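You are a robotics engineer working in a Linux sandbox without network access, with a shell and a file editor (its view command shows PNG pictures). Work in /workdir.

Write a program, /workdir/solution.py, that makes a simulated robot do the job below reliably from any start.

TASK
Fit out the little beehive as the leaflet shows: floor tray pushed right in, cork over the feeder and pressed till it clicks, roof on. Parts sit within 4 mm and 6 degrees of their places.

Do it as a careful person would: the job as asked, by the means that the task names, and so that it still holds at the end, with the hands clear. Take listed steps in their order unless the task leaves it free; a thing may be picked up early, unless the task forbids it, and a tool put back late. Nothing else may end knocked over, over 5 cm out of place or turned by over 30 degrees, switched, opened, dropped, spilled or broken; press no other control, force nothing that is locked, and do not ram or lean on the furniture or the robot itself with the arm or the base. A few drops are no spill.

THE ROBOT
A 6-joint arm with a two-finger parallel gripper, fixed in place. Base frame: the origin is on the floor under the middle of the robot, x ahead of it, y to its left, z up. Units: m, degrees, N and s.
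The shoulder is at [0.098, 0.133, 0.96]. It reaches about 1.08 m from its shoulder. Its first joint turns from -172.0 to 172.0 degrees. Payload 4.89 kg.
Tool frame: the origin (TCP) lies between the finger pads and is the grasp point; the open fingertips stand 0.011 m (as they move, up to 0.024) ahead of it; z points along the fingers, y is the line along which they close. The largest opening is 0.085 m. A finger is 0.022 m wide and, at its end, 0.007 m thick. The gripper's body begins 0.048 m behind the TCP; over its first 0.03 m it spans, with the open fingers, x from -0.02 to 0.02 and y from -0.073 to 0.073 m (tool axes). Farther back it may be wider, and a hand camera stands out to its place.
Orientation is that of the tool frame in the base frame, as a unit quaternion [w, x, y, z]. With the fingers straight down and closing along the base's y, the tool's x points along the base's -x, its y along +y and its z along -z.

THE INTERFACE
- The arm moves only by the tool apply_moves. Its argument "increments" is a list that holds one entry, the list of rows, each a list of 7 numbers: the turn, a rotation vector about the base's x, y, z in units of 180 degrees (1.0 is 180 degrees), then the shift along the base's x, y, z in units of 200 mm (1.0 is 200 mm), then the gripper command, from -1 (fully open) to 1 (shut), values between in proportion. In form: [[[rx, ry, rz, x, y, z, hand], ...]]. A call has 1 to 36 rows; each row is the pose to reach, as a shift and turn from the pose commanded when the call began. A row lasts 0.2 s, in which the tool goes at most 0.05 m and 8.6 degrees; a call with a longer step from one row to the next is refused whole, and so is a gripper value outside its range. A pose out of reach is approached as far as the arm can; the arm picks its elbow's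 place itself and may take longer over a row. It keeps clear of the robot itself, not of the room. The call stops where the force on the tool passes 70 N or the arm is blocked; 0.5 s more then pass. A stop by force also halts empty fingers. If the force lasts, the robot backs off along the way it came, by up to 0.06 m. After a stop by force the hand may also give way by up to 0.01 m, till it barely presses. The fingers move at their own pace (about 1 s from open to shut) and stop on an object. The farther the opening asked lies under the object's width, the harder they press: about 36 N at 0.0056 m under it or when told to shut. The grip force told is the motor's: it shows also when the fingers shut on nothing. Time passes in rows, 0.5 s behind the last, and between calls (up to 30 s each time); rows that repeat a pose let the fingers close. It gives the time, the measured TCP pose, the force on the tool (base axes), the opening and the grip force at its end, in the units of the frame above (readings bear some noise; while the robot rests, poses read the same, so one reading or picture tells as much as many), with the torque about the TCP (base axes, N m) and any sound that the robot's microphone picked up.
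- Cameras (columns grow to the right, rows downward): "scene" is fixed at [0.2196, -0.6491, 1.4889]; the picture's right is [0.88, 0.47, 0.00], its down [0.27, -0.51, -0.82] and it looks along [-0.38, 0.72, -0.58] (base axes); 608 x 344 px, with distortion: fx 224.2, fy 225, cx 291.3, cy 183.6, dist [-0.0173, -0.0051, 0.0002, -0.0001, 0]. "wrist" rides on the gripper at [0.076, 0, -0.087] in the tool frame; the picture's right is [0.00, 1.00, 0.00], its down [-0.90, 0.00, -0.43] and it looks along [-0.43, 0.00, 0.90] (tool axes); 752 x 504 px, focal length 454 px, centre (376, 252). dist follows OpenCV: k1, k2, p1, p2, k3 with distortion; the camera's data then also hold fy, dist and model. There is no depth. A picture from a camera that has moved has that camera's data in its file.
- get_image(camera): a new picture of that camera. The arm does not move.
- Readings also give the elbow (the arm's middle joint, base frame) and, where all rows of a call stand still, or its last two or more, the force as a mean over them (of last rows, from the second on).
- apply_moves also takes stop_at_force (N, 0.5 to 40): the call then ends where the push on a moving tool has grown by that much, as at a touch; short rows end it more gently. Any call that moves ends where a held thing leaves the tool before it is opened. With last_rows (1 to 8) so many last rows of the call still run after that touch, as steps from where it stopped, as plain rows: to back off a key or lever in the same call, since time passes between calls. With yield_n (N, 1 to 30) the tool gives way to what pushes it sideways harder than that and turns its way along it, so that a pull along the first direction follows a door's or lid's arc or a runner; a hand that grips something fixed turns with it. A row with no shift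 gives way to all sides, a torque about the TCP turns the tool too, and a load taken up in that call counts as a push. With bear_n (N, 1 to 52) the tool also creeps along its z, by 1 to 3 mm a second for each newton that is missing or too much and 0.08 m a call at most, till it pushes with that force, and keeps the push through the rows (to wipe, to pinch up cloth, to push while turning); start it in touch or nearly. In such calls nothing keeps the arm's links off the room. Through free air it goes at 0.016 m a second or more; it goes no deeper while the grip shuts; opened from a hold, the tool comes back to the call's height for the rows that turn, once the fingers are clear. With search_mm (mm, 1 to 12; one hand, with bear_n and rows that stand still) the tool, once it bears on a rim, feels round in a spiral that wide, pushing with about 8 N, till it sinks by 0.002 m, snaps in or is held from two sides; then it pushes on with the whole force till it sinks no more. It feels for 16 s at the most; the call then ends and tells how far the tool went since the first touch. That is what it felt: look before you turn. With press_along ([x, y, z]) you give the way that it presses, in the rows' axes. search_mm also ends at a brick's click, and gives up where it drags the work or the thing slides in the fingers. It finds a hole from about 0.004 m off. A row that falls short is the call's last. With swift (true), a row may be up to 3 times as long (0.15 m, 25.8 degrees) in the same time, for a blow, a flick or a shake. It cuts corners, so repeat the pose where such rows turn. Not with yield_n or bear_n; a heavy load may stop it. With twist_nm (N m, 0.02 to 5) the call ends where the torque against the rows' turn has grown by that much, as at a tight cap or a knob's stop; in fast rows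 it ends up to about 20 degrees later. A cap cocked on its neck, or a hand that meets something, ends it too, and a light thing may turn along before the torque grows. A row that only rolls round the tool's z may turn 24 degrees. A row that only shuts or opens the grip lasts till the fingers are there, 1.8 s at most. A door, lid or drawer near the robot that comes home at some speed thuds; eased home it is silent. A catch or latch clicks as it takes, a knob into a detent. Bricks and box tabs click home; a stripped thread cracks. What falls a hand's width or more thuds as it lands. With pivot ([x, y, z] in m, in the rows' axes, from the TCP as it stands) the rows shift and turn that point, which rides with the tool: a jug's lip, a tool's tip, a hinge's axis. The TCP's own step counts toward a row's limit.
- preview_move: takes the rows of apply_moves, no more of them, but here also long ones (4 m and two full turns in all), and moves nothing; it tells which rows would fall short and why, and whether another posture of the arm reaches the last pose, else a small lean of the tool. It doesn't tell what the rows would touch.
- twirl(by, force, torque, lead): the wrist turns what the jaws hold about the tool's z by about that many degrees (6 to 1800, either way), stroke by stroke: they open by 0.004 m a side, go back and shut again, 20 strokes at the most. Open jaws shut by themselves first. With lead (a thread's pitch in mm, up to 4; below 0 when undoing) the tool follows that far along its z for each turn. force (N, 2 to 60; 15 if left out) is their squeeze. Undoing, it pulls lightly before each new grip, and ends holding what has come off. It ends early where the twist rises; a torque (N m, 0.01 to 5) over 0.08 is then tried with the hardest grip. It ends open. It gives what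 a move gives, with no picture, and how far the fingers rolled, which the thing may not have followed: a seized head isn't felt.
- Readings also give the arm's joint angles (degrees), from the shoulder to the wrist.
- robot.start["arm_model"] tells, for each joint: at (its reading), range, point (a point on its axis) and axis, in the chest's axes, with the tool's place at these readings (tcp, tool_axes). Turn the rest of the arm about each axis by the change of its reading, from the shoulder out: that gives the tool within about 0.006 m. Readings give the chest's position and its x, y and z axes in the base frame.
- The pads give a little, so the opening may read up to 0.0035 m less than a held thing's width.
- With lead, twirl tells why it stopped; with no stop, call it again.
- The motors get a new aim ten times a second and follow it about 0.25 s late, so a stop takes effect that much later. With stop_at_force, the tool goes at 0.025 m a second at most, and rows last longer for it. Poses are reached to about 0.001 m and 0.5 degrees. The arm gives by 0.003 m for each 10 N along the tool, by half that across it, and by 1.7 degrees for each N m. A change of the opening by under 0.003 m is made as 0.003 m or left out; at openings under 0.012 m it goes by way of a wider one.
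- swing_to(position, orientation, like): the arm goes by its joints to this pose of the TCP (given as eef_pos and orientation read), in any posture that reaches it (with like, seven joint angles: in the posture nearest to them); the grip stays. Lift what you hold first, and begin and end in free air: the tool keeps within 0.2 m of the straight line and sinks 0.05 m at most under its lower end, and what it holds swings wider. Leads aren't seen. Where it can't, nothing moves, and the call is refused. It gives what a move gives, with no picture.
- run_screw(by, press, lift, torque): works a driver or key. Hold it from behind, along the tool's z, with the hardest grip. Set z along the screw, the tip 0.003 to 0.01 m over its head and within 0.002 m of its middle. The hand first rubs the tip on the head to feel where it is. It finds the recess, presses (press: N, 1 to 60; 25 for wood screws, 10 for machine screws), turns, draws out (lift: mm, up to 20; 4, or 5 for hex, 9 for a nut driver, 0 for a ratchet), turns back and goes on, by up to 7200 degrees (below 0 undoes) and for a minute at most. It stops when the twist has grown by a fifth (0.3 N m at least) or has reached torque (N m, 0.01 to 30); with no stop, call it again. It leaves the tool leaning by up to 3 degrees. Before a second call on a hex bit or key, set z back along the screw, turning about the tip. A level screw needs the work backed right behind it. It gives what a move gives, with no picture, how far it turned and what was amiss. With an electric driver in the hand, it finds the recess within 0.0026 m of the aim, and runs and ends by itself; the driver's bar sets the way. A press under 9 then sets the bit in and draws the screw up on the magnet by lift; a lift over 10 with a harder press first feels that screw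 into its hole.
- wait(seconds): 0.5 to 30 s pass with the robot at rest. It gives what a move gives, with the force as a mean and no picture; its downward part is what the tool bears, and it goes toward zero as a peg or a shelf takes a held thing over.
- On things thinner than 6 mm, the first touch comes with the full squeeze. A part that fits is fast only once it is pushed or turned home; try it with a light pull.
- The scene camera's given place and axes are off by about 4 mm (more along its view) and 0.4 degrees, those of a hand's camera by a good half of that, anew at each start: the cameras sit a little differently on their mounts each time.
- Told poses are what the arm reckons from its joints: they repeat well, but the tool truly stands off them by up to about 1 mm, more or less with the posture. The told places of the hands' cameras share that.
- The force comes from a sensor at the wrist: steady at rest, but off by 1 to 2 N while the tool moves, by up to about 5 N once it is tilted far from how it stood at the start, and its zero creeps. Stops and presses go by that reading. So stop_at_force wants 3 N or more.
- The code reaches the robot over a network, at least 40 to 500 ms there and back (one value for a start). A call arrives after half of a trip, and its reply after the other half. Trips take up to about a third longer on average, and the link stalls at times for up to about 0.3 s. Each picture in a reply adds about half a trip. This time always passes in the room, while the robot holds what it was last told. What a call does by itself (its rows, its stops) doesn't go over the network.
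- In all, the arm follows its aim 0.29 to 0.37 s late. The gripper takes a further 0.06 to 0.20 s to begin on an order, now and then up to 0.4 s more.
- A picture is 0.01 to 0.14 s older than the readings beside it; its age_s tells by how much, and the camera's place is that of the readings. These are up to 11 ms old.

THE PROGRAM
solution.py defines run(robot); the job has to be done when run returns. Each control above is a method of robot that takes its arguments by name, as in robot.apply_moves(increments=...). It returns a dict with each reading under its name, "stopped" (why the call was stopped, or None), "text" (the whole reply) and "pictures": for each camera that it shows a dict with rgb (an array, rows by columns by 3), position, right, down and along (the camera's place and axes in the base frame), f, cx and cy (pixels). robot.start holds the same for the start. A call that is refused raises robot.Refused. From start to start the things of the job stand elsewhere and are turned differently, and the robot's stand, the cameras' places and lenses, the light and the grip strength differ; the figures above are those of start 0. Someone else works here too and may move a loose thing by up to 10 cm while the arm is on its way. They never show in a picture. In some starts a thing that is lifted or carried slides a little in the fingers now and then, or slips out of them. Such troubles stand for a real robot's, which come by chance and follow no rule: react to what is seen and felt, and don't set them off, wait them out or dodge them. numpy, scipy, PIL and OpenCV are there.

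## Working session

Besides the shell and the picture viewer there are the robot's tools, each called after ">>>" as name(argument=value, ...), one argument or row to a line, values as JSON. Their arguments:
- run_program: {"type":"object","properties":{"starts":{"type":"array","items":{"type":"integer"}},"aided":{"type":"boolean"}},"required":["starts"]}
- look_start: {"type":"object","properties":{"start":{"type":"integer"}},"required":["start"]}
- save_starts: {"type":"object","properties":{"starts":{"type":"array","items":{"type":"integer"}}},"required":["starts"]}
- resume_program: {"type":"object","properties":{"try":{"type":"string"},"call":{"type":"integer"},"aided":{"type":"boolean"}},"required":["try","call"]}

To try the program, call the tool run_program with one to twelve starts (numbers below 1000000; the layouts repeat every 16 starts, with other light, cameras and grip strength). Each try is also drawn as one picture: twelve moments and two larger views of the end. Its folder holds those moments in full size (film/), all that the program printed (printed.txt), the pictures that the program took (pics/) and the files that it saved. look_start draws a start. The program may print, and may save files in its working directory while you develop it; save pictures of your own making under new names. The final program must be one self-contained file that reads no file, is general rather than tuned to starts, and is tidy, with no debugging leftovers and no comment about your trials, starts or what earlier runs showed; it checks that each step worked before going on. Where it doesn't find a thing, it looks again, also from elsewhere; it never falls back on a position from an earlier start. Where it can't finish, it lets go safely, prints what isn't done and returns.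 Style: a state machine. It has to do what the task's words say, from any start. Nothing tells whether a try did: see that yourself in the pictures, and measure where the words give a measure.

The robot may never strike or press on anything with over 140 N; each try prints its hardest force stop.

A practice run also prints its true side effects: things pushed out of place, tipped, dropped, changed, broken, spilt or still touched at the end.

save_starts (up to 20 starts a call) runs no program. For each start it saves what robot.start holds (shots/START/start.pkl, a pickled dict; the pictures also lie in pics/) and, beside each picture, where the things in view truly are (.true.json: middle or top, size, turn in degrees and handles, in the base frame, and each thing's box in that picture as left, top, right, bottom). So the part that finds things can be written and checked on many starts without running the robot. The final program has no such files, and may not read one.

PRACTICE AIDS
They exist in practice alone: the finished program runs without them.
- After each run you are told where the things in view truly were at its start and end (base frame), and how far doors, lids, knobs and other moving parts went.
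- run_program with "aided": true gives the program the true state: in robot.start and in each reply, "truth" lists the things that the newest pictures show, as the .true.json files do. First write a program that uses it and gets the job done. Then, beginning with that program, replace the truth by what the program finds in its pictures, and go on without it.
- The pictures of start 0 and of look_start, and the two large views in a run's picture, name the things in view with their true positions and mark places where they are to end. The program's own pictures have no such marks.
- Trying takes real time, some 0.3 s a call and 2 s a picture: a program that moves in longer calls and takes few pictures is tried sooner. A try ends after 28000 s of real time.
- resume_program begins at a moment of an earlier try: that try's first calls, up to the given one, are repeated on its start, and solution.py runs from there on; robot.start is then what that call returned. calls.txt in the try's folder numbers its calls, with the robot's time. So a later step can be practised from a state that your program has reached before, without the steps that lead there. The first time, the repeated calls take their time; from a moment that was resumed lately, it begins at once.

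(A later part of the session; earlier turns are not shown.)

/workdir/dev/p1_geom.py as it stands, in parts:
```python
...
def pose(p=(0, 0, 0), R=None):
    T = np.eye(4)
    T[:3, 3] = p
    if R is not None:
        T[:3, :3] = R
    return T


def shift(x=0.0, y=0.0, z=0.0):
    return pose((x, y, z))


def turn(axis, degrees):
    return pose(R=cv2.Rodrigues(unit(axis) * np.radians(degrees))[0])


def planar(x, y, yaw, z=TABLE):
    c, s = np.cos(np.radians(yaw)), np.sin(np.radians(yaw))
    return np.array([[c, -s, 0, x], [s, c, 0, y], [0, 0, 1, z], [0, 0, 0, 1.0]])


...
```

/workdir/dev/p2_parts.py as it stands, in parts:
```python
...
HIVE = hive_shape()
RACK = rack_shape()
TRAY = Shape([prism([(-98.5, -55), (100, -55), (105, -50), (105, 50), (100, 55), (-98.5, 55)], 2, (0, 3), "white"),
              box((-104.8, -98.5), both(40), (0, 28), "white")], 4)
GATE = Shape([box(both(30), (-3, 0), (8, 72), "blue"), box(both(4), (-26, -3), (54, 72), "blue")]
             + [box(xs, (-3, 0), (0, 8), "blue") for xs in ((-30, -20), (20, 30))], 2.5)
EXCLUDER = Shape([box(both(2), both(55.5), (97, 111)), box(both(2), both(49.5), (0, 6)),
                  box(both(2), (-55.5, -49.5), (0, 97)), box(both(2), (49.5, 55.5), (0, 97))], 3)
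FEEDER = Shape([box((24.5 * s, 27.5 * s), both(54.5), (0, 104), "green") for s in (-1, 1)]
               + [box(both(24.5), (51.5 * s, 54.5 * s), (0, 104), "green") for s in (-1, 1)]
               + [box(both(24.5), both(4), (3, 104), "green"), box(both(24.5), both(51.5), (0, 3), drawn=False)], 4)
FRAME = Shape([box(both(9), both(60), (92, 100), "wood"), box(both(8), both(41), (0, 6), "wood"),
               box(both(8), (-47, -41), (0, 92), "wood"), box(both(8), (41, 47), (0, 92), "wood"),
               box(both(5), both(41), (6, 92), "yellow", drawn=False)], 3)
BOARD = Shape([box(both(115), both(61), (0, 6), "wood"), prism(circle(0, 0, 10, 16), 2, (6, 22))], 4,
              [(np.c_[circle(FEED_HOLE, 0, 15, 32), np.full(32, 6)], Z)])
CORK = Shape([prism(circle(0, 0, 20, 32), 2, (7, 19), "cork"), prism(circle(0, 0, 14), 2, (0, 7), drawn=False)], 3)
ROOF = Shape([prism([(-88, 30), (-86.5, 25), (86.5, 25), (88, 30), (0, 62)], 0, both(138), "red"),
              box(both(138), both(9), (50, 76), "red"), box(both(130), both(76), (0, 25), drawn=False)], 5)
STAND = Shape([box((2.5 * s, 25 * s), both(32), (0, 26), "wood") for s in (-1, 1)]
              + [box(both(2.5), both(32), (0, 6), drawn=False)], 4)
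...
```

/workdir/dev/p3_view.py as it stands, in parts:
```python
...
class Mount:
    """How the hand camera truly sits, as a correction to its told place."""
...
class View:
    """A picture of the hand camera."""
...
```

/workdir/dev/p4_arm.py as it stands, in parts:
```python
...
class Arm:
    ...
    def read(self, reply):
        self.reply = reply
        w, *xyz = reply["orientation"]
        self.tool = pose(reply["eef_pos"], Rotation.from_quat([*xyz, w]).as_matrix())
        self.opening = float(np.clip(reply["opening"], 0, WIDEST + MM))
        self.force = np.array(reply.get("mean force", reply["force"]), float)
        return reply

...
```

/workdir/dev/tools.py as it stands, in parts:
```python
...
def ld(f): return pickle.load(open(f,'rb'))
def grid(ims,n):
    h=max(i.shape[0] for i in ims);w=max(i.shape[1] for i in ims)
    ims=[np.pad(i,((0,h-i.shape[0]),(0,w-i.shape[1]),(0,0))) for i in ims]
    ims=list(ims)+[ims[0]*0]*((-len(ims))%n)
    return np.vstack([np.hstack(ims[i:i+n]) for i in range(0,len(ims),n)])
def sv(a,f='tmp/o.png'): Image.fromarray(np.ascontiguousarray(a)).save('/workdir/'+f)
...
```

```bash
cd /workdir; cat > dev/ld.py <<'E'
import glob
for _f in sorted(glob.glob('/workdir/dev/p[0-9]_*.py'))+['/workdir/dev/tools.py']: exec(compile(open(_f).read(),_f,'exec'))
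def oldviews(run,mount,idx=None):
    V=[]
    for i,f in enumerate(sorted(glob.glob(f'/workdir/runs/{run}/v_*.pkl'))):
        if idx is not None and i not in idx: continue
        d=ld(f); v=View(d['pic'],pose(d['p'],d['R']),d['opening'],mount); v.truth=d['truth']; v.n=i; v.d=d; V.append(v)
    return V
SH={'hive body':HIVE,'floor tray':TRAY,'entrance gate':GATE,'queen excluder':EXCLUDER,'feeder':FEEDER,'comb frame':FRAME,'crown board':BOARD,'hive roof':ROOF,'cork':CORK,'frame holder':RACK,'gate holder':STAND}
def truths(V):
    D={}
    for v in V:
        for t in v.truth or []:
            if t['name'] not in SH: continue
            sh=SH[t['name']]; c=t['centre']; T=planar(c[0],c[1],t['yaw'],c[2])
            if t['name']=='entrance gate': T=T@turn(X,t['tilt'])
            D[t['name'],tuple(c)]=(t['name'],sh,T@shift(*-sh.middle))
    return list(D.values())
E
cat > tmp/c.py <<'E'
exec(open('/workdir/dev/ld.py').read())
m=Mount(); V=oldviews('007_start0',m)
sv(grid([cv2.resize(v.rgb[::-1,::-1],None,fx=0.6,fy=0.6,interpolation=cv2.INTER_AREA) for v in V[::-1]],3))
E
python3 tmp/c.py
```

```text
(no output)
```

View /workdir/tmp/o.png

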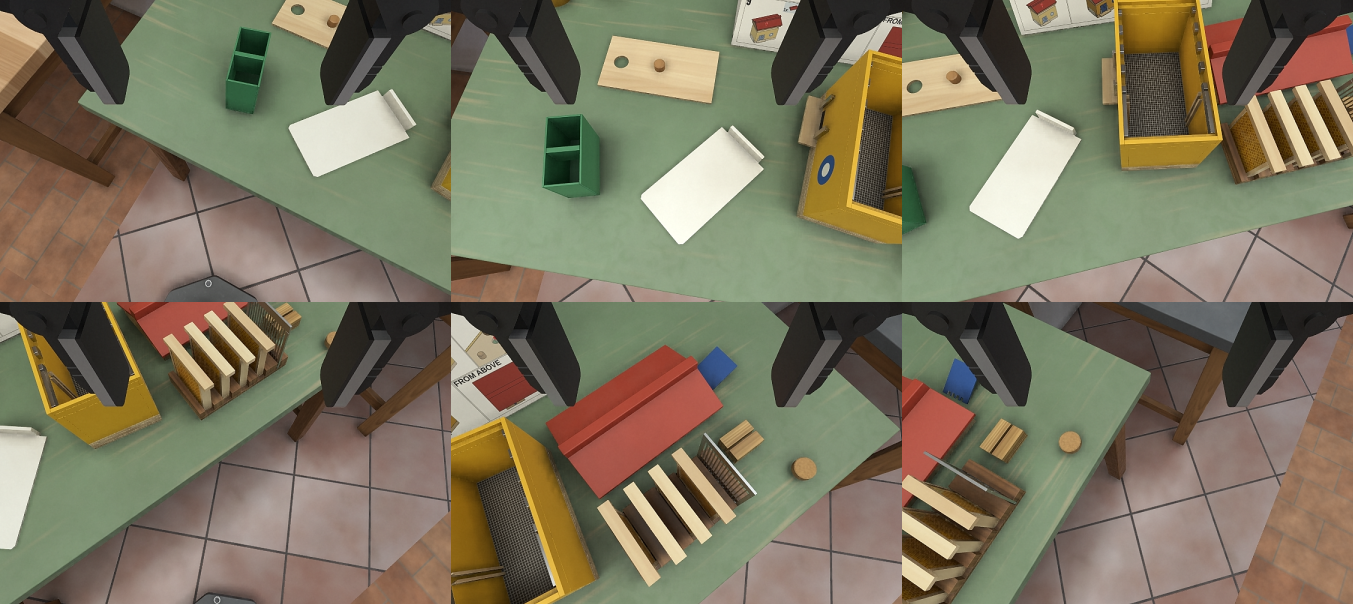

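```bash
cd /workdir; ls -la dev runs | head -60; wc -l dev/*.py
```

```text
dev:
total 80
drwxr-xr-x 2 agent agent 4096 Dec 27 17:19 .
drwxr-xr-x 9 agent agent 4096 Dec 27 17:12 ..
-rw-r--r-- 1 agent agent 2422 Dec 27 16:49 base0.py
-rwxr-xr-x 1 agent agent  120 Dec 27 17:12 build.sh
-rw-r--r-- 1 agent agent  529 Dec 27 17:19 dbg.py
-rw-r--r-- 1 agent agent 1238 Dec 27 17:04 dimfit.py
-rw-r--r-- 1 agent agent 1888 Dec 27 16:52 e1.py
-rw-r--r-- 1 agent agent  588 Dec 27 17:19 e2.py
-rw-r--r-- 1 agent agent 1013 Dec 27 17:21 ld.py
-rw-r--r-- 1 agent agent 6606 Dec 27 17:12 p1_geom.py
-rw-r--r-- 1 agent agent 6452 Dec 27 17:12 p2_parts.py
-rw-r--r-- 1 agent agent 9159 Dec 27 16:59 p3_view.py
-rw-r--r-- 1 agent agent 7329 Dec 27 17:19 p4_arm.py
-rw-r--r-- 1 agent agent 2313 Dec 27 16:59 tools.py
-rw-r--r-- 1 agent agent 1100 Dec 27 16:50 u.py

runs:
total 100
drwxr-xr-x 25 agent agent 4096 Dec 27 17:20 .
drwxr-xr-x  9 agent agent 4096 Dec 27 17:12 ..
drwxr-xr-x  3 agent agent 4096 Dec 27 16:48 002_start1
drwxr-xr-x  4 agent agent 4096 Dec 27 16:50 003_start1
drwxr-xr-x  4 agent agent 4096 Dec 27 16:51 004_start1
drwxr-xr-x  4 agent agent 4096 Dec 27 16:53 005_start1
drwxr-xr-x  4 agent agent 4096 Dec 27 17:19 006_start0
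drwxr-xr-x  4 agent agent 4096 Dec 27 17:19 006_start12
drwxr-xr-x  4 agent agent 4096 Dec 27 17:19 006_start13
drwxr-xr-x  4 agent agent 4096 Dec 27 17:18 006_start15
drwxr-xr-x  4 agent agent 4096 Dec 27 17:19 006_start2
drwxr-xr-x  4 agent agent 4096 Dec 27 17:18 006_start3
drwxr-xr-x  4 agent agent 4096 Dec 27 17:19 006_start5
drwxr-xr-x  4 agent agent 4096 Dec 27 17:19 006_start6
drwxr-xr-x  4 agent agent 4096 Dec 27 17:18 006_start8
drwxr-xr-x  4 agent agent 4096 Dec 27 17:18 006_start9
drwxr-xr-x  4 agent agent 4096 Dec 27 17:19 007_start0
drwxr-xr-x  4 agent agent 4096 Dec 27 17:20 008_start13
drwxr-xr-x  4 agent agent 4096 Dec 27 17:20 008_start19
drwxr-xr-x  4 agent agent 4096 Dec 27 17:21 008_start2
drwxr-xr-x  4 agent agent 4096 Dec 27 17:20 008_start22
drwxr-xr-x  4 agent agent 4096 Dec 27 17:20 008_start25
drwxr-xr-x  4 agent agent 4096 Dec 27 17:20 008_start31
drwxr-xr-x  4 agent agent 4096 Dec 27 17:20 008_start5
drwxr-xr-x  4 agent agent 4096 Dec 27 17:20 008_start8
   43 dev/base0.py
   10 dev/dbg.py
   25 dev/dimfit.py
   39 dev/e1.py
   11 dev/e2.py
   18 dev/ld.py
  176 dev/p1_geom.py
  115 dev/p2_parts.py
  187 dev/p3_view.py
  142 dev/p4_arm.py
   41 dev/tools.py
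   21 dev/u.py
  828 total
```

```bash
cd /workdir/dev; cat p1_geom.py p2_parts.py
```

```text
"""Fits out the little beehive as its leaflet shows.

The hand camera finds each part by fitting its solid model to the edges in the pictures. A state machine then takes
the leaflet's steps in order; each one plans a grasp and a way, looks at the part in the hand, sets it in with force
stops, and checks the outcome by sight before the next begins.
"""
import itertools

import cv2
import numpy as np
from scipy.spatial import ConvexHull
from scipy.spatial.transform import Rotation

MM = 0.001
TABLE = 0.74
X, Y, Z = np.eye(3)


# ---------------------------------------------------------------- poses

def unit(v):
    return np.asarray(v, float) / np.linalg.norm(v)


def pose(p=(0, 0, 0), R=None):
    T = np.eye(4)
    T[:3, 3] = p
    if R is not None:
        T[:3, :3] = R
    return T


def shift(x=0.0, y=0.0, z=0.0):
    return pose((x, y, z))


def turn(axis, degrees):
    return pose(R=cv2.Rodrigues(unit(axis) * np.radians(degrees))[0])


def planar(x, y, yaw, z=TABLE):
    c, s = np.cos(np.radians(yaw)), np.sin(np.radians(yaw))
    return np.array([[c, -s, 0, x], [s, c, 0, y], [0, 0, 1, z], [0, 0, 0, 1.0]])


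def twist(v):
    """The pose of a shift (first three) and a rotation vector (last three)."""
    return pose(v[:3], cv2.Rodrigues(np.array(v[3:], float))[0])


def inv(T):
    return pose(-T[:3, :3].T @ T[:3, 3], T[:3, :3].T)


def move(T, points):
    return np.asarray(points) @ T[:3, :3].T + T[:3, 3]


def rotvec(R):
    return Rotation.from_matrix(R[:3, :3]).as_rotvec()


def yaw_of(T):
    return np.degrees(np.arctan2(T[1, 0], T[0, 0]))


def tilt_of(T):
    return np.degrees(np.arccos(np.clip(T[2, 2], -1, 1)))


def wrap(degrees):
    return (degrees + 180.0) % 360.0 - 180.0


def apart(A, B):
    """Distance and angle between two poses."""
    cos = (np.trace(A[:3, :3].T @ B[:3, :3]) - 1) / 2
    return np.linalg.norm(A[:3, 3] - B[:3, 3]), np.degrees(np.arccos(np.clip(cos, -1, 1)))


def blend(A, B, t):
    R = cv2.Rodrigues(rotvec(B[:3, :3] @ A[:3, :3].T) * t)[0] @ A[:3, :3]
    return pose(A[:3, 3] + (B[:3, 3] - A[:3, 3]) * t, R)


# ---------------------------------------------------------------- shapes

class Solid:
    """A convex piece of a thing, given by its corners in mm."""

    def __init__(self, corners, colour=None, drawn=True):
        self.corners = np.array(corners, float) * MM
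        self.colour, self.drawn = colour, drawn
        hull = ConvexHull(self.corners)
        self.planes = np.unique(np.round(hull.equations, 7) + 0.0, axis=0)
        on = np.abs(self.corners @ self.planes[:, :3].T + self.planes[:, 3]) < 1e-6
        self.faces = [self.corners[on[:, i]] for i in range(len(self.planes))]
        self.edges = []
        for i, j in itertools.combinations(range(len(self.planes)), 2):
            ends = self.corners[on[:, i] & on[:, j]]
            if len(ends) == 2:
                self.edges.append((ends[0], ends[1], self.planes[i, :3], self.planes[j, :3]))


def box(xs, ys, zs, colour=None, drawn=True):
    return Solid(list(itertools.product(xs, ys, zs)), colour, drawn)


def prism(outline, axis, ends, colour=None, drawn=True):
    return Solid([np.insert(np.array(p, float), axis, e) for p in outline for e in ends], colour, drawn)


def circle(x, y, radius, n=20):
    a = np.arange(n) * 2 * np.pi / n
    return np.stack([x + radius * np.cos(a), y + radius * np.sin(a)], 1)


def both(half):
    return -half, half


class Shape:
    """A thing made of solids and of marks drawn on them, with points along its outer edges and on its faces."""

    def __init__(self, solids, spacing=5.0, marks=()):
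        self.solids = solids
        self.corners = np.vstack([s.corners for s in solids])
        self.low, self.high = self.corners.min(0), self.corners.max(0)
        self.middle = (self.low + self.high) / 2
        self.radius = np.linalg.norm(self.corners - self.middle, axis=1).max()
        self.planes = np.vstack([s.planes for s in solids])
        self.first = np.cumsum([0] + [len(s.planes) for s in solids[:-1]])
        rows = []
        for a, b, m, n in [e for s in solids if s.drawn for e in s.edges]:
            count = max(1, round(np.linalg.norm(b - a) / (spacing * MM)))
            rows += [np.r_[a + (b - a) * (i + 0.5) / count, unit(b - a), m, n] for i in range(count)]
        rows = np.array(rows)
        p, m, n = rows[:, :3], rows[:, 6:9], rows[:, 9:]
        rows = rows[(self.depth(p + MM * (0.3 * m - 0.2 * n)) > 0) & (self.depth(p + MM * (0.3 * n - 0.2 * m)) > 0)]
        for line, normal in marks:
            line = np.array(line) * MM
            rows = np.vstack([rows] + [np.r_[(a + b) / 2, unit(b - a), normal, normal] for a, b in zip(line, line[1:])])
        self.points, self.tangents, self.left, self.right = np.split(rows, 4, axis=1)
        self.sharp = (np.sum(self.left * self.right, 1) < 0.88) | np.all(self.left == self.right, 1)
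        self.skin, self.skin_normals, self.skin_colours = self._skin(spacing * 2 * MM)

    def _skin(self, spacing):
        rng = np.random.default_rng(0)
        points, normals, colours = [], [], []
        for solid in self.solids:
            for face, plane in zip(solid.faces, solid.planes):
                axes = np.linalg.svd(face - face.mean(0))[2][:2]
                flat = (face - face.mean(0)) @ axes.T
                tries = rng.uniform(flat.min(0), flat.max(0), (int(np.ptp(flat, axis=0).prod() / spacing ** 2 + 1), 2))
                p = face.mean(0) + 0.9 * tries @ axes
                p = p[(p @ solid.planes[:, :3].T + solid.planes[:, 3]).max(1) < 1e-6]
                p = p[self.depth(p + 0.3 * MM * plane[:3]) > 0]
                points += list(p)
                normals += [plane[:3]] * len(p)
                colours += [solid.colour or ""] * len(p)
        return np.array(points), np.array(normals), np.array(colours)

    def depth(self, points):
        """About how far the points lie outside the shape; below zero inside."""
        d = points @ self.planes[:, :3].T + self.planes[:, 3]
        return np.maximum.reduceat(d, self.first, axis=1).min(1)

    def hides(self, points, eye):
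        """Whether the shape stands between each point and the eye."""
        d0 = points @ self.planes[:, :3].T + self.planes[:, 3]
        rate = self.planes[:, :3] @ eye + self.planes[:, 3] - d0
        rate[np.abs(rate) < 1e-12] = 1e-12
        t = -d0 / rate
        enter = np.maximum.reduceat(np.where(rate < 0, t, 0.0), self.first, axis=1)
        leave = np.minimum.reduceat(np.where(rate > 0, t, 1.0), self.first, axis=1)
        return (np.maximum(enter, 0) < np.minimum(leave, 1)).any(1)


# ---------------------------------------------------------------- the parts (mm, origin under the middle)

FRAME_SLOTS = (-88.7, -53.0, -17.3, 18.4)
GROOVE, FEEDER_BAY, ENTRANCE, FEED_HOLE = 45.0, 80.9, -53.2, 81.0
RACK_SLOTS, RACK_SHEET = (-85, -43, -1, 41), 85
RIM, LEDGE, FLOOR, BOARD_REST = 146, 127, 26, 140


def hive_shape():
    solids = [box(both(122), both(68), (0, 8), "wood"), box(both(122), both(68), (18, FLOOR), "wood"),
              box((-105, 122), both(56), (8, 18), drawn=False),
              box((ENTRANCE - 50, ENTRANCE + 50), (-98, -68), (20, FLOOR), "wood")]
    for s in (-1, 1):
        solids += [box(both(122), (56 * s, 68 * s), (8, 18), "wood"),
                   box(both(122), (62 * s, 68 * s), (FLOOR, RIM), "yellow"),
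                   box((116 * s, 122 * s), both(62), (FLOOR, RIM), "yellow"),
                   box(both(116), (56 * s, 62 * s), (FLOOR, LEDGE), "yellow", drawn=False),
                   box((110 * s, 116 * s), both(56), (FLOOR, LEDGE), "yellow", drawn=False),
                   box((ENTRANCE + 30.8 * s, ENTRANCE + 36 * s), (-73, -68), (FLOOR, 66)),
                   box((ENTRANCE + 26 * s, ENTRANCE + 36 * s), (-76, -73), (FLOOR, 66))]
        for x in FRAME_SLOTS[:3]:
            solids.append(box((x + 11.3, x + 24.4), (56 * s, 62 * s), (LEDGE, 139.5)))
        solids.append(box((30, 107.5), (56 * s, 62 * s), (LEDGE, 139.5)))
    marks = [(np.insert(circle(56.5, 77.5, r), 1, -68, axis=1), -Y) for r in (24, 11.3)]
    for normal, ends in ((-Y, [(-122, -68), (122, -68)]), (Y, [(-122, 68), (122, 68)]),
                         (-X, [(-122, -68), (-122, 68)]), (X, [(122, -68), (122, 68)])):
        marks.append((np.c_[np.linspace(*ends, 24), np.full(24, FLOOR)], normal))
    return Shape(solids, 5, marks)


def rack_shape():
    blocks = ((-107.5, -95), (-75, -53), (-33, -11), (9, 31), (51, 81.5), (88.5, 107.5))
    return Shape([box(both(107.5), both(55), (0, 8), "brown")] + [box(b, both(55), (8, 28), "brown") for b in blocks], 6)


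HIVE = hive_shape()
RACK = rack_shape()
TRAY = Shape([prism([(-98.5, -55), (100, -55), (105, -50), (105, 50), (100, 55), (-98.5, 55)], 2, (0, 3), "white"),
              box((-104.8, -98.5), both(40), (0, 28), "white")], 4)
GATE = Shape([box(both(30), (-3, 0), (8, 72), "blue"), box(both(4), (-26, -3), (54, 72), "blue")]
             + [box(xs, (-3, 0), (0, 8), "blue") for xs in ((-30, -20), (20, 30))], 2.5)
EXCLUDER = Shape([box(both(2), both(55.5), (97, 111)), box(both(2), both(49.5), (0, 6)),
                  box(both(2), (-55.5, -49.5), (0, 97)), box(both(2), (49.5, 55.5), (0, 97))], 3)
FEEDER = Shape([box((24.5 * s, 27.5 * s), both(54.5), (0, 104), "green") for s in (-1, 1)]
               + [box(both(24.5), (51.5 * s, 54.5 * s), (0, 104), "green") for s in (-1, 1)]
               + [box(both(24.5), both(4), (3, 104), "green"), box(both(24.5), both(51.5), (0, 3), drawn=False)], 4)
FRAME = Shape([box(both(9), both(60), (92, 100), "wood"), box(both(8), both(41), (0, 6), "wood"),
               box(both(8), (-47, -41), (0, 92), "wood"), box(both(8), (41, 47), (0, 92), "wood"),
               box(both(5), both(41), (6, 92), "yellow", drawn=False)], 3)
BOARD = Shape([box(both(115), both(61), (0, 6), "wood"), prism(circle(0, 0, 10, 16), 2, (6, 22))], 4,
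              [(np.c_[circle(FEED_HOLE, 0, 15, 32), np.full(32, 6)], Z)])
CORK = Shape([prism(circle(0, 0, 20, 32), 2, (7, 19), "cork"), prism(circle(0, 0, 14), 2, (0, 7), drawn=False)], 3)
ROOF = Shape([prism([(-88, 30), (-86.5, 25), (86.5, 25), (88, 30), (0, 62)], 0, both(138), "red"),
              box(both(138), both(9), (50, 76), "red"), box(both(130), both(76), (0, 25), drawn=False)], 5)
STAND = Shape([box((2.5 * s, 25 * s), both(32), (0, 26), "wood") for s in (-1, 1)]
              + [box(both(2.5), both(32), (0, 6), drawn=False)], 4)


# ---------------------------------------------------------------- the hand

WIDEST = 0.085
CAMERA = pose((0.076, 0, -0.087), np.array([[0, 1, 0], [-0.9035, 0, -0.4286], [-0.4286, 0, 0.9035]]).T)


def tip_ahead(opening):
    """How far the fingertips stand ahead of the TCP."""
    return 0.011 + np.sqrt(0.0575 ** 2 - (opening / 2 - 0.0055) ** 2) - 0.044


def finger_outlines(opening):
    """Corners of convex pieces that cover the fingers, in the tool frame."""
    y, z = opening / 2 / MM, tip_ahead(opening) / MM
    pieces = []
    for s in (-1, 1):
        pad = ((0, 0), (7, -2), (0, -38), (11, -14), (11, -38))
        link = ((2, -38), (14, -38), (30, -52), (30, -62), (2, -62))
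        pieces += [[(x, s * (y + d), z + e) for x in both(11) for d, e in pad],
                   [(x, s * (y + d), z + e) for x in both(13) for d, e in link],
                   [(x, s * a, e) for x in both(19) for a, e in ((y + 2, z - 46), (y + 14, z - 46), (6, -75), (25, -75))]]
    return [np.array(p) * MM for p in pieces]


def pad_shape(opening):
    """The edges of the finger pads, in the tool frame."""
    y, z = opening / 2 / MM, tip_ahead(opening) / MM
    lines = []
    for s in (-1, 1):
        lines += [((11, s * (y + 1.3), z - 36), (11, s * (y + 1.3), z - 7), X),
                  ((11, s * (y + 6.5), z - 36), (11, s * (y + 6.5), z - 7), X),
                  ((11, s * (y + 2), z - 37.5), (11, s * (y + 6), z - 37.5), X),
                  ((-11, s * y, z - 33), (-11, s * y, z - 7), -s * Y),
                  ((-5, s * y, z), (5, s * y, z), -s * Y)]
    marks = [(np.linspace(a, b, 2 + int(np.linalg.norm(np.subtract(a, b)) / 1.2)), n) for a, b, n in lines]
    return Shape([box(both(1), both(1), (-60, -58))], 5, marks)


def hand_spheres(opening):
    """Spheres (x, y, z, radius) that fill the hand and its camera, in the tool frame; the fingers' come first."""
    y, z = opening / 2 / MM, tip_ahead(opening) / MM
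    rows = []
    for s in (-1, 1):
        rows += [(x, s * (y + 3.7), z - d, 3.7) for x in (-7.5, 0, 7.5) for d in (3.5, 10)]
        rows += [(x, s * (y + 5.5), z - d, 5.5) for x in (-5.5, 5.5) for d in (17, 25, 33)]
    for s in (-1, 1):
        rows += [(x, s * (y + 10), z - 44, 8) for x in (-11, 0, 11)]
        rows += [(x, s * (y + 22), z - 60, 10) for x in (-5, 5)]
        rows += [(0, s * (y / 2 + 34), -74, 17), (0, s * (y / 2 + 8), -64, 19), (0, s * 26, -90, 24)]
    rows += [(0, 0, -68, 20), (0, 0, -95, 33), (0, 0, -125, 39), (0, 0, -160, 42), (0, 0, -195, 42),
             (82, 0, -100, 33), (48, 0, -120, 20)]
    return np.array(rows) * MM


FINGER_SPHERES = 24
```

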